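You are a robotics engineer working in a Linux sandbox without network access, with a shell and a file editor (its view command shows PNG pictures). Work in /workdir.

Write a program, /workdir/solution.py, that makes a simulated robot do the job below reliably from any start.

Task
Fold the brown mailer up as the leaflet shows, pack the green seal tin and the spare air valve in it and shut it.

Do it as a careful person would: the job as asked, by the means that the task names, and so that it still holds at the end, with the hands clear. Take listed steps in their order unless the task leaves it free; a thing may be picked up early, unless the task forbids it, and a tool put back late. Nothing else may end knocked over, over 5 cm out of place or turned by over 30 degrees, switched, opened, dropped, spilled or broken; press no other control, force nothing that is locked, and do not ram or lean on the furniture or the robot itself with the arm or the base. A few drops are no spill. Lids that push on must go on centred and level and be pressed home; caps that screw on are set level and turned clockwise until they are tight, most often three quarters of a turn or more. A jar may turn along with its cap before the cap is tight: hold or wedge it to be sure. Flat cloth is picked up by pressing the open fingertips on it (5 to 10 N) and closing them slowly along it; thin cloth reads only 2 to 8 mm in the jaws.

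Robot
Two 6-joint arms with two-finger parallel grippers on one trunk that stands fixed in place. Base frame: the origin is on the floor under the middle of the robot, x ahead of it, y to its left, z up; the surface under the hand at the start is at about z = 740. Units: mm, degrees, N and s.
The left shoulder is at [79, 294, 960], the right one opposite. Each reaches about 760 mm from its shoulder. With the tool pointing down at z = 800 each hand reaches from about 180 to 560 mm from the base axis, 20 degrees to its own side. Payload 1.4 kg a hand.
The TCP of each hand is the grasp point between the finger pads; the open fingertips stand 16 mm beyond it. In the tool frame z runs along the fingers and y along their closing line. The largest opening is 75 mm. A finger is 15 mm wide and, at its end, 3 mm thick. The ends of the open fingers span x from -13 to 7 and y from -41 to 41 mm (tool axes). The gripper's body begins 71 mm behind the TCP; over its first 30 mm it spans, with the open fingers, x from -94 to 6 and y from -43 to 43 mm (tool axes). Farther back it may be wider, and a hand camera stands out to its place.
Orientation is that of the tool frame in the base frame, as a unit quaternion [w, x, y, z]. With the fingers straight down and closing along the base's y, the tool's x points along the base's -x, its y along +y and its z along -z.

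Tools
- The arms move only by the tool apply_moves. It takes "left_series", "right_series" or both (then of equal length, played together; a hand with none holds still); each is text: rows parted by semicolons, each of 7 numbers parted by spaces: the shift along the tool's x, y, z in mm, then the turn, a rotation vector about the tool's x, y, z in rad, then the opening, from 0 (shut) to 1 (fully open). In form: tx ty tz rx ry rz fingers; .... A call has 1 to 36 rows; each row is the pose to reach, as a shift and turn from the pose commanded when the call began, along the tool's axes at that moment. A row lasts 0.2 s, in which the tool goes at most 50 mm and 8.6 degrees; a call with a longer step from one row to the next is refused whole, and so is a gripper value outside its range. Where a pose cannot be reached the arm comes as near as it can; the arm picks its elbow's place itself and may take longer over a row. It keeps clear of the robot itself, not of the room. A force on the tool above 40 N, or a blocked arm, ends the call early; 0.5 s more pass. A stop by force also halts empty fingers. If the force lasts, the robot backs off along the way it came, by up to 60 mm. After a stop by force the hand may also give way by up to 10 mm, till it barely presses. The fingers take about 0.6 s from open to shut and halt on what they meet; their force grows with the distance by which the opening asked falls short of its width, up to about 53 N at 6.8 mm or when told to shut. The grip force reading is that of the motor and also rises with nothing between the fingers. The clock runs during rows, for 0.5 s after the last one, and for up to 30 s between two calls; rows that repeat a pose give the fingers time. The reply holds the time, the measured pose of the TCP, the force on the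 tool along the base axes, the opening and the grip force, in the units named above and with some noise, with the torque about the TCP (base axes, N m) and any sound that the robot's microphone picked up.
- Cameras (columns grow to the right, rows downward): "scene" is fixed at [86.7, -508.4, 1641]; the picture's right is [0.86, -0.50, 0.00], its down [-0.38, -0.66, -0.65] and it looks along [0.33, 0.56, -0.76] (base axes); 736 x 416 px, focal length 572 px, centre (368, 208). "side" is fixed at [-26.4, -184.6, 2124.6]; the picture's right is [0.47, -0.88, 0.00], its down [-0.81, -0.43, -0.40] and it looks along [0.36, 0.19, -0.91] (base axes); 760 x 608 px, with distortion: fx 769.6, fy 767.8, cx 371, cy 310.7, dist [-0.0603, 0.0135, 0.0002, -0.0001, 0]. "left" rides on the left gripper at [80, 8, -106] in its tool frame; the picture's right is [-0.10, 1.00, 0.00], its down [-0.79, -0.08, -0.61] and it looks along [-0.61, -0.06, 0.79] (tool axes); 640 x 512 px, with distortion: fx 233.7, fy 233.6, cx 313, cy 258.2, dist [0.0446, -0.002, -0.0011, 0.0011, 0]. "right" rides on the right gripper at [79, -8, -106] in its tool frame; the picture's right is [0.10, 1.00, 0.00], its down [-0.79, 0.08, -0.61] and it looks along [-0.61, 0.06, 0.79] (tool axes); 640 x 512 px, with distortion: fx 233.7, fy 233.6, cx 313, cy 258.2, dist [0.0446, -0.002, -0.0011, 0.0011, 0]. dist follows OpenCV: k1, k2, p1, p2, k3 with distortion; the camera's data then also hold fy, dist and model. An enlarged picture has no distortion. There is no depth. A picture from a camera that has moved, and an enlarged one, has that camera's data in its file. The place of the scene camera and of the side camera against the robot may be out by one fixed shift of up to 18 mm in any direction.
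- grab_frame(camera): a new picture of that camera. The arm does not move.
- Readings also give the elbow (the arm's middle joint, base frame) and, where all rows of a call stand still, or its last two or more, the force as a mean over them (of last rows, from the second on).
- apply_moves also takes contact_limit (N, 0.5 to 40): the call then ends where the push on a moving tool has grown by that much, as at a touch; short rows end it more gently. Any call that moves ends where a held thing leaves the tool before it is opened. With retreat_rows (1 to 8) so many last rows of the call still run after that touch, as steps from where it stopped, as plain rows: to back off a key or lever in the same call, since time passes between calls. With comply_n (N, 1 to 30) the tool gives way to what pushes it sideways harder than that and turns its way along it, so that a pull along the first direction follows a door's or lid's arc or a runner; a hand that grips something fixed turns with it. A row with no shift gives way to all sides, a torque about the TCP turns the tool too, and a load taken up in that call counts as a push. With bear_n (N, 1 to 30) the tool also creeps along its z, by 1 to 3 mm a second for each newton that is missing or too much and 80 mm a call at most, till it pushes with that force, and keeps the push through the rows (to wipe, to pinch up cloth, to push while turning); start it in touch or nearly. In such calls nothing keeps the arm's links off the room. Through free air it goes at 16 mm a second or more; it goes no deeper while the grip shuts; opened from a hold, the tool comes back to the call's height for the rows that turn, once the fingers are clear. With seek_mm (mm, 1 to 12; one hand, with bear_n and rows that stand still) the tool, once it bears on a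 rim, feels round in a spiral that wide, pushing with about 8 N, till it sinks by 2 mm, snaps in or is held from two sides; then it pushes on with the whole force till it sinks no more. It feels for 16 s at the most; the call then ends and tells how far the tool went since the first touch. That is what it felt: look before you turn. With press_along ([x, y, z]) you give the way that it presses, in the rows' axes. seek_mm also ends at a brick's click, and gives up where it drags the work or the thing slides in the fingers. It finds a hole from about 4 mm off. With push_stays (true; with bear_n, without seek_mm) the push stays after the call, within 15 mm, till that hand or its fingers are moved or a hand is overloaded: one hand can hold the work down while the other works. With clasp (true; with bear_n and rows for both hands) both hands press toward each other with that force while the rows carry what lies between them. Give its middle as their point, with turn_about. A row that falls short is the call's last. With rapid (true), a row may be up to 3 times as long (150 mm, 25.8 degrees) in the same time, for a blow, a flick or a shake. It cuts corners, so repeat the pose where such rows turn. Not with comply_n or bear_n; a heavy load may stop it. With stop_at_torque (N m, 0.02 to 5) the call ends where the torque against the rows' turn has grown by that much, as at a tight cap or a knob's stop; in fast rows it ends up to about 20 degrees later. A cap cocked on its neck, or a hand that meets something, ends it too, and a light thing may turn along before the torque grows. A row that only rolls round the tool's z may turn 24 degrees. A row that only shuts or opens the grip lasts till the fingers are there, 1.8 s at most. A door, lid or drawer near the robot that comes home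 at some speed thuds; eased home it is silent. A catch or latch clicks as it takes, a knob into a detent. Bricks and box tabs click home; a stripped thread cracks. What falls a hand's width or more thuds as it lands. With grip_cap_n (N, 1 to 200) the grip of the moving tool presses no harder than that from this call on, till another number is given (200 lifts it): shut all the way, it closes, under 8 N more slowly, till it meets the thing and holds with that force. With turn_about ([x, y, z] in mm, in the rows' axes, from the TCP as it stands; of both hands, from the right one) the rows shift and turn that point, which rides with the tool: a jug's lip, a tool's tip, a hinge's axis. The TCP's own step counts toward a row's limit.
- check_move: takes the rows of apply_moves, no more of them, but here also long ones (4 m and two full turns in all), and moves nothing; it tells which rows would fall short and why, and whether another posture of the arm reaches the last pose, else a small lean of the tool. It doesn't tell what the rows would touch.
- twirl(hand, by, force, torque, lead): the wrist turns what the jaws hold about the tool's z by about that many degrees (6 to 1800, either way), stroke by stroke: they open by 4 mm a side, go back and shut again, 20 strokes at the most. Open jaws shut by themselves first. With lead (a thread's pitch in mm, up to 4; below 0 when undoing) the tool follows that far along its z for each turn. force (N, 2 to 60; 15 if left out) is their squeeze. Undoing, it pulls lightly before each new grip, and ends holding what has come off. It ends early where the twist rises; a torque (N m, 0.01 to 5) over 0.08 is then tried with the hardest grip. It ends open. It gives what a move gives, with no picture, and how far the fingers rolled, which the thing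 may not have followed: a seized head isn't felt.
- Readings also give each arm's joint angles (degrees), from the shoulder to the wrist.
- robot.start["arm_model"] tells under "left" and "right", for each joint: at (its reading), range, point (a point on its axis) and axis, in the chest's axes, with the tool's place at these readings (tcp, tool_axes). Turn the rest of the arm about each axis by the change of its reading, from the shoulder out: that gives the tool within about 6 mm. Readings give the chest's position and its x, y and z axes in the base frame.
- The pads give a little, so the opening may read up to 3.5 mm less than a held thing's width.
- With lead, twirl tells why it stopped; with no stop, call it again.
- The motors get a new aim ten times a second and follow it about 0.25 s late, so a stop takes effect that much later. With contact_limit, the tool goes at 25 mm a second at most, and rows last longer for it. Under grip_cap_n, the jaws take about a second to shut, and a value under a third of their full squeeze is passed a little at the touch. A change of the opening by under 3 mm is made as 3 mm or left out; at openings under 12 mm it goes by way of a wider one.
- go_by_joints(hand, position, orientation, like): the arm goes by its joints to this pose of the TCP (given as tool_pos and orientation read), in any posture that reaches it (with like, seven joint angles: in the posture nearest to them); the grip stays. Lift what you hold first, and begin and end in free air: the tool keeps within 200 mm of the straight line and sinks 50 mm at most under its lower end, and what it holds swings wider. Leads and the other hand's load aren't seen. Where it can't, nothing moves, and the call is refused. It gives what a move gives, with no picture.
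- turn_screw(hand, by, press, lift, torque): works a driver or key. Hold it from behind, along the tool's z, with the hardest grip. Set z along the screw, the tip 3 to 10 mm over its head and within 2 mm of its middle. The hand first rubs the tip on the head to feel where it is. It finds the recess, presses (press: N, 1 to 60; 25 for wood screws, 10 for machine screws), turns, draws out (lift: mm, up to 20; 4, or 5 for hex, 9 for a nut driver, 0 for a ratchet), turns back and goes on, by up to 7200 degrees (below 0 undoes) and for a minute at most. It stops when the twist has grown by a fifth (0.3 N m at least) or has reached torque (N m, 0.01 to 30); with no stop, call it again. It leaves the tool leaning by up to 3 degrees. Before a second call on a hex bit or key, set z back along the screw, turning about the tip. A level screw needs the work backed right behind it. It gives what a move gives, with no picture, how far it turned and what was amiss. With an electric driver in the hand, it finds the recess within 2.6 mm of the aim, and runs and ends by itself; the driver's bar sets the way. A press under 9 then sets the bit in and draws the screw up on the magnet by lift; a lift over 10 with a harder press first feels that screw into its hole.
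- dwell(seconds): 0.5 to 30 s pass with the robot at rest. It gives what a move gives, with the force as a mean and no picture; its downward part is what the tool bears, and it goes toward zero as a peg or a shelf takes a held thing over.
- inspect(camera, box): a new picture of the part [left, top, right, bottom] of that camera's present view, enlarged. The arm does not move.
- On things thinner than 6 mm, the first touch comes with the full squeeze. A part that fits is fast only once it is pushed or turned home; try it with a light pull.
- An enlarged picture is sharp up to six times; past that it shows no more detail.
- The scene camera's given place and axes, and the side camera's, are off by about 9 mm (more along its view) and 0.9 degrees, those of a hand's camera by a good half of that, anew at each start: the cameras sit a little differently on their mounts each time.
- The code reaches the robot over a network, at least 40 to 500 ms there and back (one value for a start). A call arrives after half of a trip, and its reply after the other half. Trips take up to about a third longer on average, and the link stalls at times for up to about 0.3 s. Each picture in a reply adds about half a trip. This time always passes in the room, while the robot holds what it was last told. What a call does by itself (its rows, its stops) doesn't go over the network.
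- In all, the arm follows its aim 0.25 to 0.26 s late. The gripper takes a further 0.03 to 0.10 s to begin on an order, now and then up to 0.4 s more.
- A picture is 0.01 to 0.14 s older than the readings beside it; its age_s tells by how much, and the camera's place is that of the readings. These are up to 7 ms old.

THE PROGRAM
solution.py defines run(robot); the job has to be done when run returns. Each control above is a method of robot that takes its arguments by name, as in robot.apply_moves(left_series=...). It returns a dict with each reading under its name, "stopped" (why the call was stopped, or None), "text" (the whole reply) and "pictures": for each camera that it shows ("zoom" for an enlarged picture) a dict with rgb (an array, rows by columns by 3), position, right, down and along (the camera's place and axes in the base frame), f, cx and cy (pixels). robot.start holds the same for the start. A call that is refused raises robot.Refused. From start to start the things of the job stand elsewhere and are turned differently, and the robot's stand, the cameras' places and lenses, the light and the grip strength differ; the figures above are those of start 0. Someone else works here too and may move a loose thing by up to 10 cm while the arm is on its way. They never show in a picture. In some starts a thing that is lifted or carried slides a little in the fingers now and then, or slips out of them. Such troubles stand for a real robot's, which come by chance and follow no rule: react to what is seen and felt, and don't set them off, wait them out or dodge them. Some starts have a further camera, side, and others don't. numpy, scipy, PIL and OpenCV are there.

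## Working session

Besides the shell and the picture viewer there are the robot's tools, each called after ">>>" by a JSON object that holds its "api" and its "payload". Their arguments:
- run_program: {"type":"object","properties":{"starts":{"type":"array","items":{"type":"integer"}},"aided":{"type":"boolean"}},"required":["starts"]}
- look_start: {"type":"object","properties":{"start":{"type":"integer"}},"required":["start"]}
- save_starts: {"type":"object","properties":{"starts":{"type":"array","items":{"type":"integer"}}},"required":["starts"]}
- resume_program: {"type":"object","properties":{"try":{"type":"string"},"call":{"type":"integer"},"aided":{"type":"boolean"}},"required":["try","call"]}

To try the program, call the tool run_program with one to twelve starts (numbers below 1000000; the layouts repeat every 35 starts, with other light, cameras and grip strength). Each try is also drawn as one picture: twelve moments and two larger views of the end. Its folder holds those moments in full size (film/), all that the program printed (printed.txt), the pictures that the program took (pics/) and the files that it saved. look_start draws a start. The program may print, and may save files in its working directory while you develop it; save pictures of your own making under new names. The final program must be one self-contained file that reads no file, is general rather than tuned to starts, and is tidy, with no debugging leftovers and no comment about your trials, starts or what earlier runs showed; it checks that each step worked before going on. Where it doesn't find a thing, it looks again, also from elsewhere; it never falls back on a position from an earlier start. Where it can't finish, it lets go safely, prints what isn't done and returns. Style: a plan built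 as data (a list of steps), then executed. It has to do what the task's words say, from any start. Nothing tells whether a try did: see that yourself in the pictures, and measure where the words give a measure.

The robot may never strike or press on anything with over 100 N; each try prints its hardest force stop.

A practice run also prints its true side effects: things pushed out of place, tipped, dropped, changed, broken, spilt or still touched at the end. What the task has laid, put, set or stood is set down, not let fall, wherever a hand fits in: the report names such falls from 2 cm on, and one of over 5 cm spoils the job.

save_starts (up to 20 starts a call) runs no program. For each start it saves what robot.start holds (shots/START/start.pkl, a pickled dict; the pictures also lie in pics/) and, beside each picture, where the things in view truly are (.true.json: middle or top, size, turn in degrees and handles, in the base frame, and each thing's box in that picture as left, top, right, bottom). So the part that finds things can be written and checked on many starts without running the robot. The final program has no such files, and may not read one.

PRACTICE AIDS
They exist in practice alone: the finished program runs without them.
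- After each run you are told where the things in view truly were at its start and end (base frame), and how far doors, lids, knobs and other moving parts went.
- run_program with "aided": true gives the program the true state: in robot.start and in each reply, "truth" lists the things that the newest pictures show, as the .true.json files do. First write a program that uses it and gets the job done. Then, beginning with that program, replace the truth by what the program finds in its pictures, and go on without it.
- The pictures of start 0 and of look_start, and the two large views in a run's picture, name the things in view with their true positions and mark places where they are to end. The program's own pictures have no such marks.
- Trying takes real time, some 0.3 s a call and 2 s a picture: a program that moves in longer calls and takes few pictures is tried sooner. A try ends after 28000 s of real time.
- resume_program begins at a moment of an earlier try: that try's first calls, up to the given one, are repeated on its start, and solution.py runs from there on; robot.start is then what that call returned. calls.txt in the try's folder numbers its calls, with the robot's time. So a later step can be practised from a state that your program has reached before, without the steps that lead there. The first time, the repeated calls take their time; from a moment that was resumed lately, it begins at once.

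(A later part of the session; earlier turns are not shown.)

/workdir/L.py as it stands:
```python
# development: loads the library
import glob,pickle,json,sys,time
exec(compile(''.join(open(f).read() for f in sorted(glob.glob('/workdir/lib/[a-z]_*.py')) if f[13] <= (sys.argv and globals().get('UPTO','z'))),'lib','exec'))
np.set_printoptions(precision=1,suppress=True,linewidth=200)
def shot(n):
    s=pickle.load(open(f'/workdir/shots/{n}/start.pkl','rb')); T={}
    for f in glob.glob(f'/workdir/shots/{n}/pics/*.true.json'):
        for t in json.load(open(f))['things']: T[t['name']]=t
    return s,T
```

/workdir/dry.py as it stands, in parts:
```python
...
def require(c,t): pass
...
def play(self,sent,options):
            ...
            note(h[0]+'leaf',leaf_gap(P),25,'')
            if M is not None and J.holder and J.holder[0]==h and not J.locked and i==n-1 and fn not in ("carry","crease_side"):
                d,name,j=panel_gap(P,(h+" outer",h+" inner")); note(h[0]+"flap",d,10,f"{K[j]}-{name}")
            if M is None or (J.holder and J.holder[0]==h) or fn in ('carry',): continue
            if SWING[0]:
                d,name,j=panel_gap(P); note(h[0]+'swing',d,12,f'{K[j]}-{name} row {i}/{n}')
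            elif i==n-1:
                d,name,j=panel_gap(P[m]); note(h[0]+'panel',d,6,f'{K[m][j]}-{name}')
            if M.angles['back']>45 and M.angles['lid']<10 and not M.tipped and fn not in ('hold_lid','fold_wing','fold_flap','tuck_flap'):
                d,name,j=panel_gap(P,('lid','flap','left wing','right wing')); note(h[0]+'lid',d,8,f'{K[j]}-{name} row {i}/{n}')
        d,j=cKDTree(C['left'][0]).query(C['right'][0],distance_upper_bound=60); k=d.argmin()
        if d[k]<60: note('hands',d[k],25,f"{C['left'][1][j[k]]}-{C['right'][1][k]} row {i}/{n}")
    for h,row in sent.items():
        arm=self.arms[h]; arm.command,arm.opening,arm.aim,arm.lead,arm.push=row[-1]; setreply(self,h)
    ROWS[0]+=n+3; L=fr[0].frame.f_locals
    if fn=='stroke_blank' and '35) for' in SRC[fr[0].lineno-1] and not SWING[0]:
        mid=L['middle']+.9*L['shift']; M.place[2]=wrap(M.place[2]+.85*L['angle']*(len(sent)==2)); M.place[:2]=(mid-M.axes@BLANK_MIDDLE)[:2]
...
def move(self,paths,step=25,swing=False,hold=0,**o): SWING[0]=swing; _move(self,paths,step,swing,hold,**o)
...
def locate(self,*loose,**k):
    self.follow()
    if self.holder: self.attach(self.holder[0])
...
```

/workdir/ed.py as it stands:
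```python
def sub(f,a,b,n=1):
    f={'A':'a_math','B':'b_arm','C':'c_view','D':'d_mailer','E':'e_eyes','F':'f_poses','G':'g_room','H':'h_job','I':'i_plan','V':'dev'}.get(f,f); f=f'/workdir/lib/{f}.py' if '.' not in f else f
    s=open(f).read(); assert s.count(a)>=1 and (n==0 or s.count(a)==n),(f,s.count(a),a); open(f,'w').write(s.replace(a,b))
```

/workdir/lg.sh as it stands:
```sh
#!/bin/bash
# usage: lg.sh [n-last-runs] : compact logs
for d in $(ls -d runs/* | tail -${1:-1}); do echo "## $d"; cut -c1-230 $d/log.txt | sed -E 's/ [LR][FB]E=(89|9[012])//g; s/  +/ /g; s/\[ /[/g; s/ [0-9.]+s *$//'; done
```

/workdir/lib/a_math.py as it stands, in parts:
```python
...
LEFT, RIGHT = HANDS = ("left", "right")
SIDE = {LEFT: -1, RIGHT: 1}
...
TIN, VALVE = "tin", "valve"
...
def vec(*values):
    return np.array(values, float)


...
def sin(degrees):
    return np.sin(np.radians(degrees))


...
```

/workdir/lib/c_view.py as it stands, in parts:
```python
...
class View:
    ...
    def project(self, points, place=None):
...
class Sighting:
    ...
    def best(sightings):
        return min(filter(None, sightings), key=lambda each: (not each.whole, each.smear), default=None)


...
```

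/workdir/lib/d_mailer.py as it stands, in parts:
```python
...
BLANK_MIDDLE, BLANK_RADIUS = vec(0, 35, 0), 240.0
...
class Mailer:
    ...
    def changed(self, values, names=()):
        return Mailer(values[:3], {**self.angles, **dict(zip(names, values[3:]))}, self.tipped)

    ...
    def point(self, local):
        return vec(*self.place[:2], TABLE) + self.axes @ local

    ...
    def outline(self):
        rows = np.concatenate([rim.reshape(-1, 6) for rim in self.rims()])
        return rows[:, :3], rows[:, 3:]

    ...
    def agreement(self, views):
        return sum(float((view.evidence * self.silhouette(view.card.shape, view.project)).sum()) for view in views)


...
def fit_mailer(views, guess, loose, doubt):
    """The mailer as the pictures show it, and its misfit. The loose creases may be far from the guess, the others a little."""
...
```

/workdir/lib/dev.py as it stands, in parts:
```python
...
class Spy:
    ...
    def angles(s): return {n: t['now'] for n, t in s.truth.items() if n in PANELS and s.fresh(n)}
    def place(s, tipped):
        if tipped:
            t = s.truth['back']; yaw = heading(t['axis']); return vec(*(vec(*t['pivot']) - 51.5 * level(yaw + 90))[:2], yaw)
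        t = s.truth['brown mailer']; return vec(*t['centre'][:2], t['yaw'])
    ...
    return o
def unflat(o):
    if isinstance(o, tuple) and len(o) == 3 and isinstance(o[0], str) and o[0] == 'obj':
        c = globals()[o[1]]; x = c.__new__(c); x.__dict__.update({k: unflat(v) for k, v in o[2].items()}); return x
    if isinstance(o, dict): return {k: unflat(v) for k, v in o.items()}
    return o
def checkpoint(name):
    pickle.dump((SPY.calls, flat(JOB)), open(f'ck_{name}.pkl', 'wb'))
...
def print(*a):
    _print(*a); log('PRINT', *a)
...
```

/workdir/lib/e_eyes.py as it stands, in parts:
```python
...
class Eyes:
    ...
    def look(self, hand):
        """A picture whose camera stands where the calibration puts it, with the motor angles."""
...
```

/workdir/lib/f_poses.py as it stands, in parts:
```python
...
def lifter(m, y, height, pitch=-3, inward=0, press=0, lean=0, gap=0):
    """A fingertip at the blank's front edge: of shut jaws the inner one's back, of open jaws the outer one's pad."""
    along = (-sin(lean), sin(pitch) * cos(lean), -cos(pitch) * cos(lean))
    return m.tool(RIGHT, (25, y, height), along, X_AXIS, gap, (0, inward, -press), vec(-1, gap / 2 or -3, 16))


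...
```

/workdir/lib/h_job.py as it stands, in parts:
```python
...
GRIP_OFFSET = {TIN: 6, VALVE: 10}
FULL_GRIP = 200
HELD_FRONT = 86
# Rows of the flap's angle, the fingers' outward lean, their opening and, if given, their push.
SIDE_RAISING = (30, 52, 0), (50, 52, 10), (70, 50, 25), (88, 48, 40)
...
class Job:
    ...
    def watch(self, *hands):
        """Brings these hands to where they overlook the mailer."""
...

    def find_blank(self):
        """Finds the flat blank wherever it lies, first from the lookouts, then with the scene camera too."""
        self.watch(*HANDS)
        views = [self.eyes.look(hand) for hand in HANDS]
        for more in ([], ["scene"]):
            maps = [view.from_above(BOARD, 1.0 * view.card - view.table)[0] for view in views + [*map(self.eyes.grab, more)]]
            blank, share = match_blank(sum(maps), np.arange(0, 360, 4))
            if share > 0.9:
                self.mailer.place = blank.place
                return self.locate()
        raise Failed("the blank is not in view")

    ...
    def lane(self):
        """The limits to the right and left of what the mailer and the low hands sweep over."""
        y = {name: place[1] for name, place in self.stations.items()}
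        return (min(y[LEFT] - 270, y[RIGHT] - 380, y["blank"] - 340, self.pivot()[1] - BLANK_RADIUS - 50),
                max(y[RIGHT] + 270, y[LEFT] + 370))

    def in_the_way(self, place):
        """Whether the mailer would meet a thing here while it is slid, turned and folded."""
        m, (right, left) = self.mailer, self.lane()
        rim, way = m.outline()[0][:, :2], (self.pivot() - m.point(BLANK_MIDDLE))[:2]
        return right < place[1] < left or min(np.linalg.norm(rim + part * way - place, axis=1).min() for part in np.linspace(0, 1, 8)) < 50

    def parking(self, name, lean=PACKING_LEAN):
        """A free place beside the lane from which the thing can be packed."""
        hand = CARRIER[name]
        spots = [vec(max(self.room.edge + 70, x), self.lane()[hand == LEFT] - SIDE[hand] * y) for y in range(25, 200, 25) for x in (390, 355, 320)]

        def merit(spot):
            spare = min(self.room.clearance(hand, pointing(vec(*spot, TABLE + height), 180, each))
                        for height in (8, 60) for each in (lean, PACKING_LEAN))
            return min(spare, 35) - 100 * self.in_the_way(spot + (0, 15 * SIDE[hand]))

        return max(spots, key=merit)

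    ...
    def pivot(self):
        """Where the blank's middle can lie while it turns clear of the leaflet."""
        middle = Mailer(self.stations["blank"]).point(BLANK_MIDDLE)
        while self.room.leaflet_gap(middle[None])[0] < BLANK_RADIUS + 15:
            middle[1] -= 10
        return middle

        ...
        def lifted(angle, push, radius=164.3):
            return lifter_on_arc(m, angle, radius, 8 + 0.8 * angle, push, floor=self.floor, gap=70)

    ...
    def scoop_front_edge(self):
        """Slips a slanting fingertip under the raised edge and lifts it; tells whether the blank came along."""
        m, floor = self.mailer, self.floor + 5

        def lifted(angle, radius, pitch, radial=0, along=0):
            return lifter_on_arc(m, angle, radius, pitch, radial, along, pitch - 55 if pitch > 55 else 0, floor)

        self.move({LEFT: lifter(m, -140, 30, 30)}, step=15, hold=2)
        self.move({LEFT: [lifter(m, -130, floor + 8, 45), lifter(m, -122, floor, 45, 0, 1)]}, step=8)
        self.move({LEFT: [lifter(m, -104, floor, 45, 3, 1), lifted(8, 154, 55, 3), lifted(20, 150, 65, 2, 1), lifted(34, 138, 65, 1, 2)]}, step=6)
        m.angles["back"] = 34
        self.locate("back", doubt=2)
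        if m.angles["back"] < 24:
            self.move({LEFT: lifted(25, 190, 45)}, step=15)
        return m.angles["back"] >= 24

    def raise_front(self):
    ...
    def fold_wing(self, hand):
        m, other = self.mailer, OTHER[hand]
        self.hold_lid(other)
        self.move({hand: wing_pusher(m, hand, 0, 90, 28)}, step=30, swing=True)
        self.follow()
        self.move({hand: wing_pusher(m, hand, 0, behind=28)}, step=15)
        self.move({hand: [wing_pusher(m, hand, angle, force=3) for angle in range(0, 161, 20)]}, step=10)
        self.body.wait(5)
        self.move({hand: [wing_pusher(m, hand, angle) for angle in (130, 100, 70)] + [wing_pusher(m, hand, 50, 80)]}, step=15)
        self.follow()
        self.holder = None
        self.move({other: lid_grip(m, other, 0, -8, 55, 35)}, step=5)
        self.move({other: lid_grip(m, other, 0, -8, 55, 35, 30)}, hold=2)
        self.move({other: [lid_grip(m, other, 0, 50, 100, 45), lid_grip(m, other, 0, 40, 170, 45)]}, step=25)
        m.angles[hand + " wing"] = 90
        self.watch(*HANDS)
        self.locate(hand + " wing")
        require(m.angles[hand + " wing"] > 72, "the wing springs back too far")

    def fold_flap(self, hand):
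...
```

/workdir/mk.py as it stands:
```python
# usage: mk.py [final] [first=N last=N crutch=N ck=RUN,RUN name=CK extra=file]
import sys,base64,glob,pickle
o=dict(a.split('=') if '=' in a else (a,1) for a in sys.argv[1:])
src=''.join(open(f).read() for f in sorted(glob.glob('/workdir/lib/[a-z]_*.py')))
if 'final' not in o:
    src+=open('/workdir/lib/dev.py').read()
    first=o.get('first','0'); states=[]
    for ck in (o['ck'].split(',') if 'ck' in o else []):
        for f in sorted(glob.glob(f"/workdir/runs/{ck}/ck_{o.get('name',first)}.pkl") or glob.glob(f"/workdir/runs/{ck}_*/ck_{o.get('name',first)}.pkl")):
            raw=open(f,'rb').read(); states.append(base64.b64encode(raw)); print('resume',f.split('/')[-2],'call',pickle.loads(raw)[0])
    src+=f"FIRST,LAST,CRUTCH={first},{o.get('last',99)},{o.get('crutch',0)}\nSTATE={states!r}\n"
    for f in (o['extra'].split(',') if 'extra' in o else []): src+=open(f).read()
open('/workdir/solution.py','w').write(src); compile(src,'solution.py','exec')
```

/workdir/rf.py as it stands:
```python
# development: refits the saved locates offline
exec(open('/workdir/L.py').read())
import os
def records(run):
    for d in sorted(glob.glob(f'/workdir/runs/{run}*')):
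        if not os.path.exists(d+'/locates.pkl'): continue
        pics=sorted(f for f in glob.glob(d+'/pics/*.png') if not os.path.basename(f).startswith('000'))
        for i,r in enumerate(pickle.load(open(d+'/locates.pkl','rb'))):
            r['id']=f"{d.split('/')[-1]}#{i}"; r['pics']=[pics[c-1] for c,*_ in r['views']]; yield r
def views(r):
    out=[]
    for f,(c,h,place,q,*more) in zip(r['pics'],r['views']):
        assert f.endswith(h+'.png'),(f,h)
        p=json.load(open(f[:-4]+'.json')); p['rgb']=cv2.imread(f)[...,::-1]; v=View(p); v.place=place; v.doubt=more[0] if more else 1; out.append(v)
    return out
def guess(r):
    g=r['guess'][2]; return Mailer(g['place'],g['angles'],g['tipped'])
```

```bash
cd /workdir && cat > /tmp/e.py <<'EOF'
exec(open('/workdir/rf.py').read())
ims=[]
for r in list(records('142'))+list(records('130')):
    if r['where'].startswith('scoop') and 'place' in r:
        V=views(r); g=guess(r); out=[]
        for loose,front in ((('back',),0),(('back','front'),4)):
            g.angles['front']=front
            m,mis=fit_mailer(V,g,loose,2); out.append(f"{(m.place-g.place).round().astype(int)} b{m.angles['back']:.0f} f{m.angles['front']:.0f} mis {mis:.2f}")
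        print(r['id'],f"true b{r['angles'].get('back',-99):.0f} f{r['angles'].get('front',-99):.0f} lid{r['angles'].get('lid',-99):.0f} tilt",r['tilt'],out)
        if r['id'].startswith('142_start2') and len(ims)<2 and '23' in r['id']:
            for v,f in zip(V,r['pics']):
                im=cv2.imread(f); uv=v.project(g.outline()[0])
                for u in uv[::2]: cv2.circle(im,tuple(int(x) for x in u),1,(0,0,255),-1)
                ims.append(im)
cv2.imwrite('v/s.png',np.hstack(ims))
for r in list(records('142'))+list(records('130')):
    if r['where'].startswith('fold_wing') and 'place' in r:
        V=views(r); g=guess(r); n=r['loose'][0]; m,mis=fit_mailer(V,g,r['loose'],15)
        A=[m.changed(np.r_[m.place,a],[n]).agreement(V) for a in (0,30,50,70,92)]
        print(r['id'],n,f"{r['angles'].get(n,-1):.0f} fit {m.angles[n]:.0f}",np.round(np.array(A)-A[-1]).astype(int)[:-1].tolist(),end=' |\n' if 'left' in n else ' | ')
EOF
python3 -c "exec(open('/tmp/e.py').read())"
```

```text
142_start21#9 true b33 f5 lid0 tilt 33 ['[ 0 -4 -1] b37 f0 mis 0.16', '[-1  0  0] b33 f8 mis 0.01']
142_start21#12 true b34 f3 lid0 tilt 35 ['[-3 -3  0] b37 f0 mis 0.08', '[-1  1  0] b36 f0 mis 0.02']
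142_start23#12 true b33 f5 lid0 tilt 34 ['[-1 -5 -1] b36 f0 mis 0.16', '[-3 -6 -1] b34 f7 mis 0.14']
142_start23#15 true b34 f3 lid0 tilt 34 ['[-1 -4 -1] b38 f0 mis 0.16', '[-2 -5 -1] b34 f6 mis 0.10']
142_start23#18 true b35 f3 lid0 tilt 35 ['[-1 -5 -1] b38 f0 mis 0.17', '[-1 -2 -1] b32 f13 mis 0.02']
142_start24#11 true b32 f5 lid0 tilt 33 ['[-1  0  0] b33 f0 mis 0.08', '[ 0 -4 -1] b34 f4 mis 0.08']
142_start25#9 true b33 f5 lid0 tilt 34 ['[0 0 0] b35 f0 mis 0.00', '[0 0 0] b35 f2 mis 0.00']
142_start26#6 true b33 f5 lid0 tilt 34 ['[-1  0  0] b34 f0 mis 0.08', '[0 0 0] b34 f4 mis 0.01']
142_start27#9 true b34 f5 lid0 tilt 34 ['[-1 -4  0] b37 f0 mis 0.13', '[-1 -1  0] b34 f4 mis 0.01']
142_start28#8 true b33 f5 lid0 tilt 33 ['[-2 -4  0] b37 f0 mis 0.12', '[-1  0  0] b34 f3 mis 0.01']
142_start29#10 true b33 f5 lid0 tilt 33 ['[-2 -3  0] b37 f0 mis 0.19', '[0 0 0] b34 f4 mis 0.02']
142_start29#13 true b34 f3 lid0 tilt 35 ['[0 0 0] b36 f0 mis 0.03', '[0 0 0] b36 f0 mis 0.03']
142_start30#12 true b32 f5 lid0 tilt 33 ['[ 0 -5 -1] b37 f0 mis 0.13', '[-2 -5 -1] b34 f4 mis 0.07']
142_start31#9 true b33 f5 lid0 tilt 33 ['[-2 -2  0] b37 f0 mis 0.12', '[-1  0  0] b34 f4 mis 0.03']
142_start34#9 true b34 f5 lid0 tilt 34 ['[-1  0  0] b36 f0 mis 0.01', '[-1 -1  0] b30 f17 mis 0.02']
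130_start11#10 true b35 f5 lid0 tilt 35 ['[-1 -1  0] b37 f0 mis 0.02', '[-1 -1  0] b36 f3 mis 0.02']
130_start12#10 true b34 f4 lid0 tilt 34 ['[0 0 0] b36 f0 mis 0.01', '[0 0 0] b35 f2 mis 0.01']
130_start13#10 true b35 f5 lid0 tilt 35 ['[ 0 -1  0] b37 f0 mis 0.02', '[ 0 -1  0] b36 f3 mis 0.02']
130_start14#7 true b34 f5 lid0 tilt 35 ['[-1  1  0] b37 f0 mis 0.03', '[-1  0  0] b35 f3 mis 0.02']
130_start16#7 true b35 f5 lid0 tilt 35 ['[-1  0  0] b37 f0 mis 0.02', '[-1  0  0] b36 f3 mis 0.02']
130_start17#5 true b34 f5 lid0 tilt 35 ['[0 0 0] b36 f0 mis 0.01', '[0 0 0] b35 f2 mis 0.01']
130_start2#8 true b35 f4 lid0 tilt 35 ['[-2 -1  0] b34 f0 mis 0.05', '[-1 -2  0] b32 f5 mis 0.04']
130_start20#13 true b34 f5 lid0 tilt 34 ['[-1  0  0] b36 f0 mis 0.02', '[-1 -1  0] b34 f4 mis 0.02']
130_start8#11 true b33 f4 lid0 tilt 34 ['[0 0 0] b36 f0 mis 0.01', '[-1  0  0] b34 f3 mis 0.02']
130_start8#14 true b11 f17 lid0 tilt 11 ['[ 2 -4 -1] b46 f0 mis 0.15', '[ 2 -5 -1] b49 f-8 mis 0.12']
142_start21#39 right wing 95 fit 99 [-1299, -629, -12, -5] | 142_start21#41 left wing 92 fit 95 [-1452, -493, 13, 20] |
142_start24#38 right wing 95 fit 98 [-1606, -686, -35, -4] | 142_start24#40 left wing 95 fit 79 [-1494, -289, 22, 45] |
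142_start26#33 right wing 95 fit 99 [-1531, -655, -13, -9] | 142_start26#35 left wing 95 fit 97 [-1535, -462, 13, 42] |
142_start27#38 right wing 95 fit 99 [-1673, -611, -67, -6] | 142_start27#40 left wing 95 fit 55 [-1620, -253, 28, 38] |
142_start27#42 left wing 97 fit 96 [-1582, -248, 35, 45] |
142_start28#35 right wing 92 fit 99 [-1435, -710, -34, -9] | 142_start28#37 left wing 94 fit 54 [-1351, -440, 36, 45] |
142_start28#39 left wing 96 fit 55 [-1348, -430, 30, 41] |
142_start28#41 left wing 97 fit 48 [-1351, -456, 27, 41] |
142_start29#40 right wing 95 fit 97 [-1667, -620, -2, -17] | 142_start29#42 left wing 94 fit 96 [-1882, -659, -15, 8] |
142_start30#39 right wing 95 fit 97 [-1638, -669, -11, -4] | 142_start30#41 left wing 95 fit 99 [-1411, -526, 8, -2] |
142_start31#39 right wing 95 fit 97 [-1451, -542, -1, -18] | 142_start31#41 left wing 95 fit 98 [-1642, -669, 0, 24] |
142_start34#32 right wing 95 fit 99 [-1422, -641, -46, -3] | 142_start34#34 left wing 95 fit 91 [-1406, -254, 4, 12] |
130_start11#58 right wing 96 fit 90 [-1690, -789, -141, -30] | 130_start11#60 left wing 91 fit 91 [-1357, -75, 39, 54] |
130_start12#36 right wing 93 fit 93 [-1455, -647, -13, -6] | 130_start12#38 left wing 91 fit 92 [-1540, -545, 2, 15] |
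130_start13#41 right wing 95 fit 99 [-1414, -558, 6, -12] | 130_start13#43 left wing 93 fit 95 [-1375, -413, 1, 0] |
130_start14#36 right wing 93 fit 96 [-970, -269, -2, -20] | 130_start14#38 left wing 88 fit 90 [-1437, -590, 14, 46] |
130_start16#33 right wing 95 fit 96 [-1425, -503, -13, -6] | 130_start16#35 left wing 91 fit 91 [-1461, -377, 33, 47] |
130_start17#31 right wing 96 fit 98 [-1434, -673, -38, -9] | 130_start17#33 left wing 91 fit 79 [-1561, -550, 26, 41] |
130_start17#35 left wing 91 fit 79 [-1586, -575, 28, 41] |
130_start17#37 left wing 91 fit 90 [-1536, -555, 30, 35] |
130_start20#41 right wing 95 fit 102 [-1599, -805, -193, -14] | 130_start20#43 left wing 94 fit 95 [-1384, -10, 15, 15] |
```

View /workdir/v/s.png

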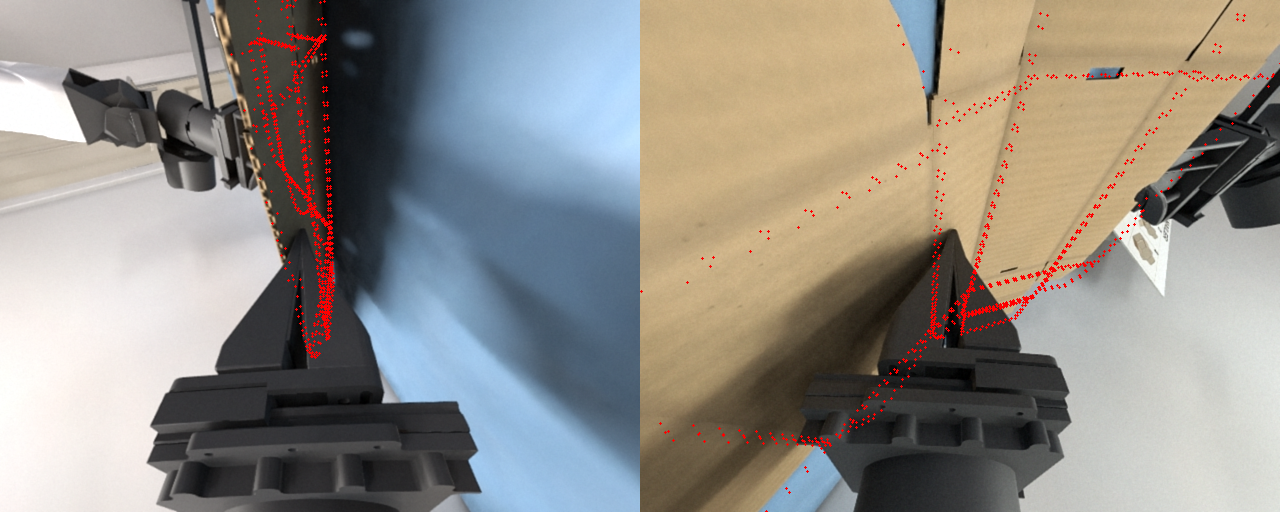

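```bash
cd /workdir && cat > /tmp/e.py <<'EOF'
from ed import sub
sub('H','''    def find_blank(self):''','''    def likeliest(self, crease, *angles):
        """Takes for a crease the one of these angles that both hands' pictures bear out best."""
        m, views = self.mailer, [self.eyes.look(hand) for hand in HANDS]
        m.angles[crease] = max(angles, key=lambda angle: m.changed(np.r_[m.place, angle], [crease]).agreement(views))
        return m.angles[crease]

    def find_blank(self):''')
sub('H','''        m.angles["back"] = 34
        self.locate("back", doubt=2)
        if m.angles["back"] < 24:
            self.move({LEFT: lifted(25, 190, 45)}, step=15)
        return m.angles["back"] >= 24
''','''        if self.likeliest("back", 3, 11, 35) == 35:
            return True
        self.move({LEFT: lifted(25, 190, 45)}, step=15)
        return False
''')
sub('H','''        m.angles[hand + " wing"] = 90
        self.watch(*HANDS)
        self.locate(hand + " wing")
        require(m.angles[hand + " wing"] > 72, "the wing springs back too far")
''','''        self.watch(*HANDS)
        require(self.likeliest(hand + " wing", 0, 15, 92) == 92, "the wing has sprung back")
''')
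sub('H','''    def in_the_way(self, place):
        """Whether the mailer would meet a thing here while it is slid, turned and folded."""
        m, (right, left) = self.mailer, self.lane()
        rim, way = m.outline()[0][:, :2], (self.pivot() - m.point(BLANK_MIDDLE))[:2]
        return right < place[1] < left or min(np.linalg.norm(rim + part * way - place, axis=1).min() for part in np.linspace(0, 1, 8)) < 50
''','''    def in_the_way(self, place):
        """Whether the mailer would meet a thing here while it is slid, turned and folded."""
        m, (right, left) = self.mailer, self.lane()
        rim, way = m.outline()[0][:, :2], (self.pivot() - m.point(BLANK_MIDDLE))[:2]
        now, *later = (np.linalg.norm(rim + part * way - place, axis=1).min() for part in np.linspace(0, 1, 12))
        return right < place[1] < left or now < 32 or min(later) < min(now, 53)
''')
sub('H','''        spots = [vec(max(self.room.edge + 70, x), self.lane()[hand == LEFT] - SIDE[hand] * y) for y in range(25, 200, 25) for x in (390, 355, 320)]
''','''        spots = [vec(max(self.room.edge + 70, x), -SIDE[hand] * y)
                 for y in np.arange(abs(self.lane()[hand == LEFT]) + 25, PARKING_LIMIT, 25) for x in (390, 355, 320)]
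''')
sub('H','FULL_GRIP = 200\n','FULL_GRIP = 200\nPARKING_LIMIT = 650\n')
exec(open('/workdir/rf.py').read())
for r in list(records('142'))+list(records('130'))+list(records('120')):
    if r['where'].startswith('scoop') and 'place' in r:
        V=views(r); g=guess(r); A=np.array([g.changed(np.r_[g.place,a],['back']).agreement(V) for a in (3,11,35)])
        print(r['id'][4:],f"b{r['angles'].get('back',-99):.0f}",((A-A[-1])[:2]/1000).round().astype(int),end='; ')
src=open('/workdir/lib/dev.py').read(); exec(src[src.index('def unflat'):src.index('def checkpoint')])
print()
for d in sorted(glob.glob('runs/142*')+glob.glob('runs/130*')):
    J=unflat(pickle.load(open(d+'/ck_1.pkl','rb'))[1]); J.room.arms=J.body.arms
    print(d[5:],np.round(J.lane()),[(n,J.parking(n).round().tolist(),J.in_the_way(J.parking(n)),J.in_the_way(J.seen[n][0]) if J.seen[n] else None) for n in (TIN,VALVE)])
EOF
python3 -c "exec(open('/tmp/e.py').read())" | sed 's/np.//g'; cat > x/e.py <<'EOF'
T=('scoop_front_edge','pry_front_edge'); TH=(LEFT,); TNM=('front','back'); CAM='scene'; SPLIT=True
EOF
python3 mk.py first=4 last=5 ck=142_start30 extra=x/t.py,x/e.py
```

```text
start21#9 b33 [-85 -64]; start21#12 b34 [-86 -64]; start23#12 b33 [-89 -66]; start23#15 b34 [-89 -66]; start23#18 b35 [-89 -66]; start24#11 b32 [-78 -57]; start25#9 b33 [-78 -60]; start26#6 b33 [-88 -67]; start27#9 b34 [-87 -66]; start28#8 b33 [-87 -66]; start29#10 b33 [-95 -72]; start29#13 b34 [-97 -74]; start30#12 b32 [-84 -62]; start31#9 b33 [-84 -63]; start34#9 b34 [-94 -72]; start11#10 b35 [-85 -64]; start12#10 b34 [-86 -65]; start13#10 b35 [-91 -70]; start14#7 b34 [-87 -67]; start16#7 b35 [-86 -65]; start17#5 b34 [-89 -68]; start2#8 b35 [-88 -67]; start20#13 b34 [-94 -72]; start8#11 b33 [-94 -72]; start8#14 b11 [-10  -2]; start10#11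 b35 [-76 -59]; start11#11 b34 [-82 -61]; start12#10 b34 [-87 -66]; start13#9 b34 [-89 -67]; start14#8 b35 [-88 -68]; start15#8 b34 [-84 -65]; start16#7 b35 [-86 -65]; start2#8 b34 [-87 -65]; start7#9 b34 [-88 -66]; start8#11 b34 [-94 -72]; 
130_start10 [-400.  265.] [('tin', [412.0, 290.0], False_, False_), ('valve', [412.0, -425.0], False_, True_)]
130_start11 [-400.  265.] [('tin', [355.0, 365.0], False_, False_), ('valve', [390.0, -425.0], False_, True_)]
130_start12 [-400.  265.] [('tin', [390.0, 290.0], False_, False_), ('valve', [390.0, -425.0], False_, True_)]
130_start13 [-457.  265.] [('tin', [390.0, 290.0], False_, True_), ('valve', [390.0, -482.0], False_, True_)]
130_start14 [-528.  265.] [('tin', [390.0, 290.0], False_, True_), ('valve', [390.0, -553.0], False_, True_)]
130_start16 [-472.  265.] [('tin', [390.0, 290.0], False_, True_), ('valve', [390.0, -497.0], False_, True_)]
130_start17 [-400.  265.] [('tin', [390.0, 290.0], False_, True_), ('valve', [390.0, -425.0], False_, True_)]
130_start18 [-506.  265.] [('tin', [390.0, 290.0], False_, True_), ('valve', [390.0, -531.0], False_, True_)]
130_start19 [-509.  265.] [('tin', [390.0, 290.0], False_, True_), ('valve', [390.0, -534.0], False_, True_)]
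130_start2 [-492.  255.] [('tin', [390.0, 280.0], False_, False_), ('valve', [390.0, -517.0], False_, True_)]
130_start20 [-401.  263.] [('tin', [390.0, 288.0], False_, False_), ('valve', [390.0, -426.0], False_, True_)]
130_start8 [-542.  272.] [('tin', [390.0, 297.0], False_, True_), ('valve', [390.0, -567.0], False_, True_)]
142_start21 [-400.  265.] [('tin', [390.0, 340.0], False_, False_), ('valve', [390.0, -425.0], False_, True_)]
142_start22 [-400.  265.] [('tin', [390.0, 490.0], False_, False_), ('valve', [390.0, -425.0], False_, True_)]
142_start23 [-408.  265.] [('tin', [390.0, 390.0], False_, False_), ('valve', [390.0, -433.0], False_, True_)]
142_start24 [-400.  265.] [('tin', [355.0, 315.0], False_, False_), ('valve', [390.0, -425.0], False_, True_)]
142_start25 [-400.  265.] [('tin', [424.0, 290.0], False_, False_), ('valve', [424.0, -425.0], False_, True_)]
142_start26 [-408.  265.] [('tin', [390.0, 290.0], False_, True_), ('valve', [390.0, -433.0], False_, True_)]
142_start27 [-486.  254.] [('tin', [390.0, 279.0], False_, False_), ('valve', [390.0, -511.0], False_, True_)]
142_start28 [-403.  265.] [('tin', [390.0, 290.0], False_, False_), ('valve', [390.0, -428.0], False_, True_)]
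142_start29 [-401.  265.] [('tin', [390.0, 290.0], False_, False_), ('valve', [390.0, -426.0], False_, True_)]
142_start30 [-400.  265.] [('tin', [390.0, 340.0], False_, False_), ('valve', [390.0, -425.0], False_, True_)]
142_start31 [-404.  265.] [('tin', [390.0, 290.0], False_, False_), ('valve', [390.0, -429.0], False_, True_)]
142_start34 [-457.  265.] [('tin', [390.0, 290.0], False_, False_), ('valve', [390.0, -482.0], False_, True_)]
resume 142_start30 call 133
```

```bash
cd /workdir && cat > /tmp/e.py <<'EOF'
from ed import sub
sub('H','''        spots = [vec(max(self.room.edge + 70, x), -SIDE[hand] * y)
                 for y in np.arange(abs(self.lane()[hand == LEFT]) + 25, PARKING_LIMIT, 25) for x in (390, 355, 320)]
''','''        limit = self.lane()[hand == LEFT]
        spots = [vec(max(self.room.edge + 70, x), limit - SIDE[hand] * y) for y in range(25, 275, 25) for x in (390, 355, 320)]
''')
sub('H','PARKING_LIMIT = 650\n','')
sub('H','"back", 3, 11, 35)','"back", 3, 11, 22, 35)')
EOF
python3 -c "exec(open('/tmp/e.py').read())"; python3 mk.py first=4 last=5 ck=142_start30 extra=x/t.py,x/e.py
```

```text
resume 142_start30 call 133
```

>>> {"api": "resume_program", "payload": {"try": "142_start30", "call": 133, "aided": true}}

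```text
start 30: the program ran to its end; ended at 328 s after 89 calls; force stops 1, the hardest at 40 N; side effects: none; picture: runs/143_start30/film.png
truly, at the start (base frame, mm): brown mailer middle [440.0, 57.0, 741.0], turned -81.0 degrees; green seal tin middle [500.0, 421.0, 748.0], turned -48.0 degrees; brown mailer inside top [444.0, 57.0, 743.0], turned -81.0 degrees; spare air valve middle [576.0, -81.0, 749.0], turned 7.0 degrees; brown mailer left front ear middle [342.0, 155.0, 741.0], turned to -0.0 degrees (shut 90.0, open 0.0); brown mailer left wall top middle [415.0, 213.0, 741.0], turned to -0.0 degrees (shut 90.0, open 0.0); brown mailer left inner wall middle [409.0, 245.0, 741.0], turned to -0.0 degrees (shut 90.0, open 0.0); brown mailer left outer wall middle [420.0, 179.0, 741.0], turned to -0.0 degrees (shut 90.0, open 0.0); brown mailer left back ear middle [501.0, 181.0, 741.0], turned to 0.0 degrees (shut 90.0, open 0.0); brown mailer front wall middle [359.0, 44.0, 741.0], turned to 0.0 degrees (shut 90.0, open 0.0); brown mailer back wall middle [521.0, 70.0, 741.0], turned to -0.0 degrees (shut 90.0, open 0.0); brown mailer left lid wing middle [584.0, 185.0, 741.0], turned to 0.0 degrees (shut 90.0, open 0.0); brown mailer right front ear middle [378.0, -67.0, 741.0], turned to -0.0 degrees (shut 90.0, open 0.0); brown mailer lid middle [600.0, 82.0, 741.0], turned to -0.0 degrees (shut 90.0, open 0.0); brown mailer right outer wall middle [459.0, -66.0, 741.0], turned to -0.0 degrees (shut 90.0, open 0.0); brown mailer right back ear middle [537.0, -42.0, 741.0], turned to 0.0 degrees (shut 90.0, open 0.0)
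truly, at the end (base frame, mm): brown mailer middle [400.0, -157.0, 791.0], turned -174.0 degrees; green seal tin middle [500.0, 421.0, 748.0], turned -48.0 degrees; brown mailer inside top [401.0, -159.0, 788.0], turned -174.0 degrees; spare air valve middle [387.0, -433.0, 749.0], turned -1.0 degrees; brown mailer right front ear middle [286.0, -144.0, 868.0], turned to -0.1 degrees (shut 90.0, open 0.0); brown mailer right outer wall middle [277.0, -170.0, 791.0], turned to -0.6 degrees (shut 90.0, open 0.0); brown mailer right wall top middle [243.0, -174.0, 791.0], turned to -0.6 degrees (shut 90.0, open 0.0); brown mailer right lid wing middle [311.0, -294.0, 742.0], turned to 0.1 degrees (shut 90.0, open 0.0); brown mailer right back ear middle [294.0, -214.0, 742.0], turned to 0.2 degrees (shut 90.0, open 0.0); brown mailer front wall middle [398.0, -131.0, 869.0], turned to -1.0 degrees (shut 90.0, open 0.0); brown mailer right inner wall middle [211.0, -176.0, 790.0], turned to -0.5 degrees (shut 90.0, open 0.0); brown mailer lid middle [414.0, -283.0, 742.0], turned to 0.3 degrees (shut 90.0, open 0.0); brown mailer back wall middle [406.0, -203.0, 742.0], turned to 71.8 degrees (shut 90.0, open 0.0); brown mailer tuck flap middle [423.0, -359.0, 742.0], turned to 0.0 degrees (shut 90.0, open 0.0); brown mailer left front ear middle [509.0, -119.0, 868.0], turned to 0.0 degrees (shut 90.0, open 0.0); brown mailer left lid wing middle [518.0, -271.0, 742.0], turned to 1.3 degrees (shut 90.0, open 0.0)
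truly, parts that move: brown mailer left front ear turns from 90 (shut) to 0 (open) degrees: -0 at the start, -0 to -0 on the way, 0 at the end; brown mailer left wall top turns from 90 (shut) to 0 (open) degrees: -0 at the start, -0 to -0 on the way, 0 at the end; brown mailer left inner wall turns from 90 (shut) to 0 (open) degrees: -0 at the start, -0 to -0 on the way, 0 at the end; brown mailer left outer wall turns from 90 (shut) to 0 (open) degrees: -0 at the start, -1.5 to 0.3 on the way, -0.6 at the end; brown mailer left back ear turns from 90 (shut) to 0 (open) degrees: 0 at the start, -0.1 to 0.6 on the way, 0.5 at the end; brown mailer front wall turns from 90 (shut) to 0 (open) degrees: 0 at the start, -3.6 to 6.9 on the way, -1 at the end; brown mailer back wall turns from 90 (shut) to 0 (open) degrees: -0 at the start, -0 to 136.6 on the way, 71.8 at the end; brown mailer left lid wing turns from 90 (shut) to 0 (open) degrees: 0 at the start, 0 to 1.4 on the way, 1.3 at the end
raise the back wall: stopped in row 3 (left hand): the force on the tool passed its limit at 40 N (the readings are from after the stop); the commanded pose is now the measured one
DONE 327s
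```

```bash
cd /workdir && ./lg.sh | head -48; cat > x/e.py <<'EOF'
T=('roll_side','click_side'); TH=HANDS; TNM=('front','back','right outer','right top','right inner','right front ear'); CAM='scene'; SPLIT=False
EOF
python3 mk.py first=9 last=11 ck=142_start25 extra=x/t.py,x/e.py
```

```text
## runs/143_start30
 133 216 == 4 raise the back wall
 135 216 loc raise_back:1498 [400 -56 -174] err [4 -2 0] back=-0(-0) mis 0.00 
 140 226 loc raise_back:1503 [400 -56 -174] err [3 -2 0] back=-0(-1) mis 0.01 
 142 228 1537.0 l[24 -123 23] lag[2 -1 -2] F[4 -2 3] g70 front=0 back=-0 d [2 -2] 0 
 144 230 1537.1 l[24 -121 9] lag[2 1 -1] F[0 -1 3] g70 front=0 back=-0 d [2 -2] 0 
 150 236 1541 l[24 -124 -2] lag[3 -2 0] F[-2 2 12] g69 front=0 back=-0 d [2 -2] 0 
 152 238 1545.0 l[26 -121 -1] lag[4 -9 2] F[4 -9 11] g70 front=0 back=-0 d [2 -2] 0 
 154 240 1545.1 l[25 -118 -1] lag[3 -7 3] F[2 -14 14] g70 front=0 back=-0 d [2 -2] 0 
 156 242 1545.2 l[23 -106 6] lag[1 4 2] F[-4 -3 -4] g70 front=0 back=2 d [2 -2] 0 
 158 244 1546.0 l[25 -106 23] lag[2 3 2] F[-5 -1 -2] g70 front=2 back=6 d [2 -2] -0 
 160 246 1546.1 l[25 -103 41] lag[2 2 0] F[-6 -1 -1] g70 front=5 back=12 d [2 -2] -0 
 162 248 1546.2 l[25 -98 58] lag[2 1 -2] F[-4 -2 -1] g70 front=7 back=17 d [2 -2] -0 
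 164 250 1546.3 l[25 -92 74] lag[2 -2 -4] F[-4 -2 -1] g70 front=7 back=23 d [2 -2] -0 
 166 252 1546.4 l[26 -85 88] lag[2 -5 -7] F[-6 -1 0] g70 front=7 back=28 d [2 -2] -0 
 168 254 1547.0 l[26 -94 70] lag[2 0 -1] F[7 -7 1] g70 front=5 back=22 d [2 -2] -0 
 170 256 1547.1 l[23 -102 45] lag[0 2 1] F[4 -4 1] g70 front=1 back=8 d [2 -2] -0 
 172 258 1547.2 l[26 -126 34] lag[2 -2 -2] F[3 -1 3] g70 front=1 back=8 d [2 -2] -0 
 174 258 loc raise_back:1503 [401 -55 -174] err [3 -2 0] back=8(+0) mis 0.01 
 176 261 1556 l[22 -138 30] lag[0 0 0] F[-4 2 -1] g0 front=1 back=8 d [3 -2] -0 
 178 263 1557.0 l[25 -130 10] lag[2 -2 -1] F[1 0 4] g0 front=1 back=8 d [3 -2] -0 
 180 265 1557.1 l[22 -122 3] lag[-1 -2 0] F[4 -5 6] g0 front=1 back=8 d [3 -2] -0 
 181 266 STOP scoop_front_edge:1558 stopped in row 3 (left hand): the force on the tool passed its limit at 40 N (the readings are from after the 
 181 266 PRINT raise the back wall: stopped in row 3 (left hand): the force on the tool passed its limit at 40 N (the readings are from after the stop); the commanded pose is now the measured one
 192 281 loc raise_back:1498 [398 -96 -174] err [4 -2 0] back=7(-1) mis 0.00 
 197 289 loc raise_back:1503 [398 -96 -174] err [3 -3 0] back=7(-1) mis 0.01 
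 199 293 1556 l[25 -138 28] lag[2 -1 -2] F[0 1 2] g0 front=1 back=7 d [2 -3] -0 
 201 295 1557.0 l[27 -132 9] lag[4 -5 -3] F[0 1 3] g0 front=1 back=7 d [2 -3] -0 
 203 296 1557.1 l[22 -121 4] lag[-1 -2 0] F[5 -6 8] g0 front=1 back=7 d [2 -3] -0 
 205 298 1558.0 l[19 -99 6] lag[-4 2 2] F[2 -3 3] g0 front=1 back=7 d [2 -3] -0 
 207 300 1558.1 l[25 -100 24] lag[2 -2 -1] F[0 -1 1] g0 front=1 back=10 d [2 -3] -0 
 209 303 1558.2 l[26 -89 52] lag[4 -2 -3] F[-1 -3 3] g0 front=2 back=20 d [2 -3] -0 
 211 305 1558.3 l[20 -60 83] lag[-2 0 2] F[0 -2 -8] g0 front=5 back=32 d [2 -3] -0 
 222 327 loc raise_back:1524 [396 -121 -174] err [4 -2 0] back=72(-0) mis 0.01 
 222 327 PRINT DONE
resume 142_start25 call 270
```

>>> {"api": "resume_program", "payload": {"try": "142_start25", "call": 270, "aided": true}}

```text
start 25: the program ran to its end; ended at 553 s after 39 calls; force stops 0; side effects: parcel right side is still touched; parcel right inner is still touched; picture: runs/144_start25/film.png
truly, at the start (base frame, mm): brown mailer middle [519.0, 11.0, 741.0], turned 59.0 degrees; green seal tin middle [512.0, 458.0, 748.0], turned 0.0 degrees; brown mailer inside top [515.0, 13.0, 743.0], turned 59.0 degrees; spare air valve middle [598.0, -277.0, 749.0], turned -143.0 degrees; brown mailer tuck flap middle [314.0, 135.0, 741.0], turned to -0.0 degrees (shut 90.0, open 0.0); brown mailer lid middle [380.0, 95.0, 741.0], turned to -0.0 degrees (shut 90.0, open 0.0); brown mailer right lid wing middle [434.0, 184.0, 741.0], turned to 0.0 degrees (shut 90.0, open 0.0); brown mailer left lid wing middle [326.0, 6.0, 741.0], turned to 0.0 degrees (shut 90.0, open 0.0); brown mailer back wall middle [448.0, 53.0, 741.0], turned to -0.0 degrees (shut 90.0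, open 0.0); brown mailer right back ear middle [508.0, 149.0, 741.0], turned to 0.0 degrees (shut 90.0, open 0.0); brown mailer left back ear middle [391.0, -44.0, 741.0], turned to 0.0 degrees (shut 90.0, open 0.0); brown mailer right outer wall middle [583.0, 117.0, 741.0], turned to -0.0 degrees (shut 90.0, open 0.0); brown mailer left inner wall middle [420.0, -153.0, 741.0], turned to -0.0 degrees (shut 90.0, open 0.0); brown mailer left outer wall middle [454.0, -95.0, 741.0], turned to -0.0 degrees (shut 90.0, open 0.0); brown mailer right wall top middle [600.0, 146.0, 741.0], turned to -0.0 degrees (shut 90.0, open 0.0); brown mailer left wall top middle [437.0, -124.0, 741.0], turned to -0.0 degrees (shut 90.0, open 0.0)
truly, at the end (base frame, mm): brown mailer middle [438.0, 1.0, 741.0], turned -90.0 degrees; green seal tin middle [512.0, 458.0, 748.0], turned 0.0 degrees; brown mailer inside top [442.0, 1.0, 743.0], turned -90.0 degrees; spare air valve middle [428.0, -409.0, 749.0], turned 176.0 degrees; brown mailer right front ear middle [408.0, -89.0, 771.0], turned to 89.5 degrees (shut 90.0, open 0.0); brown mailer right wall top middle [438.0, -89.0, 803.0], turned to 80.7 degrees (shut 90.0, open 0.0); brown mailer right inner wall middle [438.0, -86.0, 774.0], turned to 99.7 degrees (shut 90.0, open 0.0); brown mailer right outer wall middle [438.0, -92.0, 772.0], turned to 90.0 degrees (shut 90.0, open 0.0); brown mailer right back ear middle [468.0, -89.0, 771.0], turned to 89.5 degrees (shut 90.0, open 0.0); brown mailer front wall middle [385.0, 1.0, 772.0], turned to 88.2 degrees (shut 90.0, open 0.0); brown mailer right lid wing middle [494.0, -103.0, 852.0], turned to 0.1 degrees (shut 90.0, open 0.0); brown mailer back wall middle [490.0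, 1.0, 772.0], turned to 88.0 degrees (shut 90.0, open 0.0); brown mailer lid middle [494.0, 1.0, 852.0], turned to -0.9 degrees (shut 90.0, open 0.0); brown mailer left front ear middle [408.0, 90.0, 771.0], turned to 92.2 degrees (shut 90.0, open 0.0); brown mailer left lid wing middle [493.0, 105.0, 852.0], turned to 1.3 degrees (shut 90.0, open 0.0); brown mailer tuck flap middle [498.0, 1.0, 929.0], turned to 0.1 degrees (shut 90.0, open 0.0)
truly, parts that move: brown mailer tuck flap turns from 90 (shut) to 0 (open) degrees: -0 at the start, -0 to 0.2 on the way, 0.1 at the end; brown mailer lid turns from 90 (shut) to 0 (open) degrees: -0 at the start, -1.1 to 1.5 on the way, -0.9 at the end; brown mailer right lid wing turns from 90 (shut) to 0 (open) degrees: 0 at the start, 0 to 0.2 on the way, 0.1 at the end; brown mailer left lid wing turns from 90 (shut) to 0 (open) degrees: 0 at the start, 0 to 1.4 on the way, 1.3 at the end; brown mailer back wall turns from 90 (shut) to 0 (open) degrees: -0 at the start, -0 to 136.9 on the way, 88 at the end; brown mailer right back ear turns from 90 (shut) to 0 (open) degrees: 0 at the start, -2 to 149.4 on the way, 89.5 at the end; brown mailer left back ear turns from 90 (shut) to 0 (open) degrees: 0 at the start, -0.1 to 157.1 on the way, 91.5 at the end; brown mailer right outer wall turns from 90 (shut) to 0 (open) degrees: -0 at the start, -2.4 to 90.6 on the way, 90 at the end
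DONE 552s
```

```bash
cd /workdir && ./lg.sh | head -48
```

```text
## runs/144_start25
 270 501 == 9 roll the right side in
 278 518 1671 l[-91 7 27] lag[1 2 2] F[-1 -2 10] g2 r[76 -12 48] lag[-1 -1 -2] F[3 -2 4] g49 front=85 back=85? RO=91 RT=79 RI=10 RFE=97 d [3 -1] -3 
 280 518 loc roll_side:1673 [436 -1 -90] err [-2 4 0] front=85 RFE=97 RBE=94 RT=80 mis 0.05 
 282 521 1675 l[-90 8 27] lag[1 2 2] F[0 -2 10] g2 r[78 -15 45] lag[0 3 2] F[-1 6 0] g43 front=85 back=85? RO=90 RT=94 RI=11 RFE=96 d [3 2] -0 
 284 523 1675 l[-90 8 27] lag[1 2 2] F[0 0 9] g2 r[78 -16 42] lag[-1 2 3] F[0 -1 -1] g35 front=85 back=85? RO=90 RT=95 RI=30 RFE=94 d [3 2] -0 
 286 525 1675 l[-90 8 27] lag[1 2 2] F[0 -2 10] g2 r[84 -15 35] lag[1 3 1] F[5 -5 4] g21 front=85 back=86 RO=89 RT=96 RI=62 d [2 2] -0 
 286 525 == 10 lock the right side
 288 527 1685 l[-90 8 27] lag[1 2 2] F[-1 -1 9] g2 r[85 -12 33] lag[-4 1 2] F[5 -7 5] g20 front=85 back=86 RO=89 RT=96 RI=65 d [2 2] -0 
 290 529 1686 l[-90 8 27] lag[1 2 2] F[-3 -2 11] g2 r[84 -12 37] lag[-4 2 2] F[2 1 -5] g15 front=85 back=86 RO=90 RT=77 RI=91 d [2 2] -0 
 292 531 1685 l[-89 7 27] lag[1 2 2] F[-1 -1 9] g2 r[85 -11 33] lag[-3 3 2] F[0 -1 4] g20 front=85 back=86 RO=89 RT=75 RI=89 d [2 3] -0 
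 294 533 1686 l[-90 8 27] lag[1 3 2] F[-1 -1 10] g2 r[87 -12 38] lag[-1 5 3] F[-2 3 -8] g8 front=85 back=86 RO=90 RT=69 RI=111 d [2 4] 1 
 295 536 HEAR click_side:1689 heard: click
 296 536 1689 l[-90 7 27] lag[1 3 1] F[0 -1 7] g2 r[90 -13 29] lag[2 3 1] F[1 -3 21] g9 front=85 back=86 RO=90 RT=80 RI=100 d [2 4] -0 
 298 538 1691 l[-90 7 27] lag[1 3 2] F[0 0 7] g2 r[89 -14 26] lag[-1 -1 -3] F[-1 0 -3] g30 front=85 back=86 RO=90 RT=80 RI=99 d [2 4] -0 
 309 552 loc finish_side:1711 [438 1 -90] err [0 1 0] front=88 mis 0.02 
 309 552 PRINT DONE
```

```bash
cd /workdir && cat > /tmp/e.py <<'EOF'
from ed import sub
sub('H','''        m, floor = self.mailer, self.floor + 5
''','''        m, floor = self.mailer, self.floor + 5
        under = self.floor + np.clip(164 * sin(m.angles["back"]) - 8, 5, 11)
''')
sub('H','[lifter(m, -130, floor + 8, 45), lifter(m, -122, floor, 45, 0, 1)]','[lifter(m, -130, under + 8, 45), lifter(m, -122, under, 45)]')
sub('H','[lifter(m, -104, floor, 45, 3, 1), lifted(8','[lifter(m, -104, under, 45, 3), lifted(8')
EOF
python3 -c "exec(open('/tmp/e.py').read())"; grep -h "roll_side" runs/1[34]*/log.txt | grep " loc" | grep -o "front=[0-9]*" | sort | uniq -c | tr '\n' ' '; python3 mk.py first=10 last=11 ck=142_start25 extra=x/t.py,x/e.py
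```

```text
      2 front=83       1 front=85      12 front=86      10 front=87      24 front=88 resume 142_start25 call 283
```

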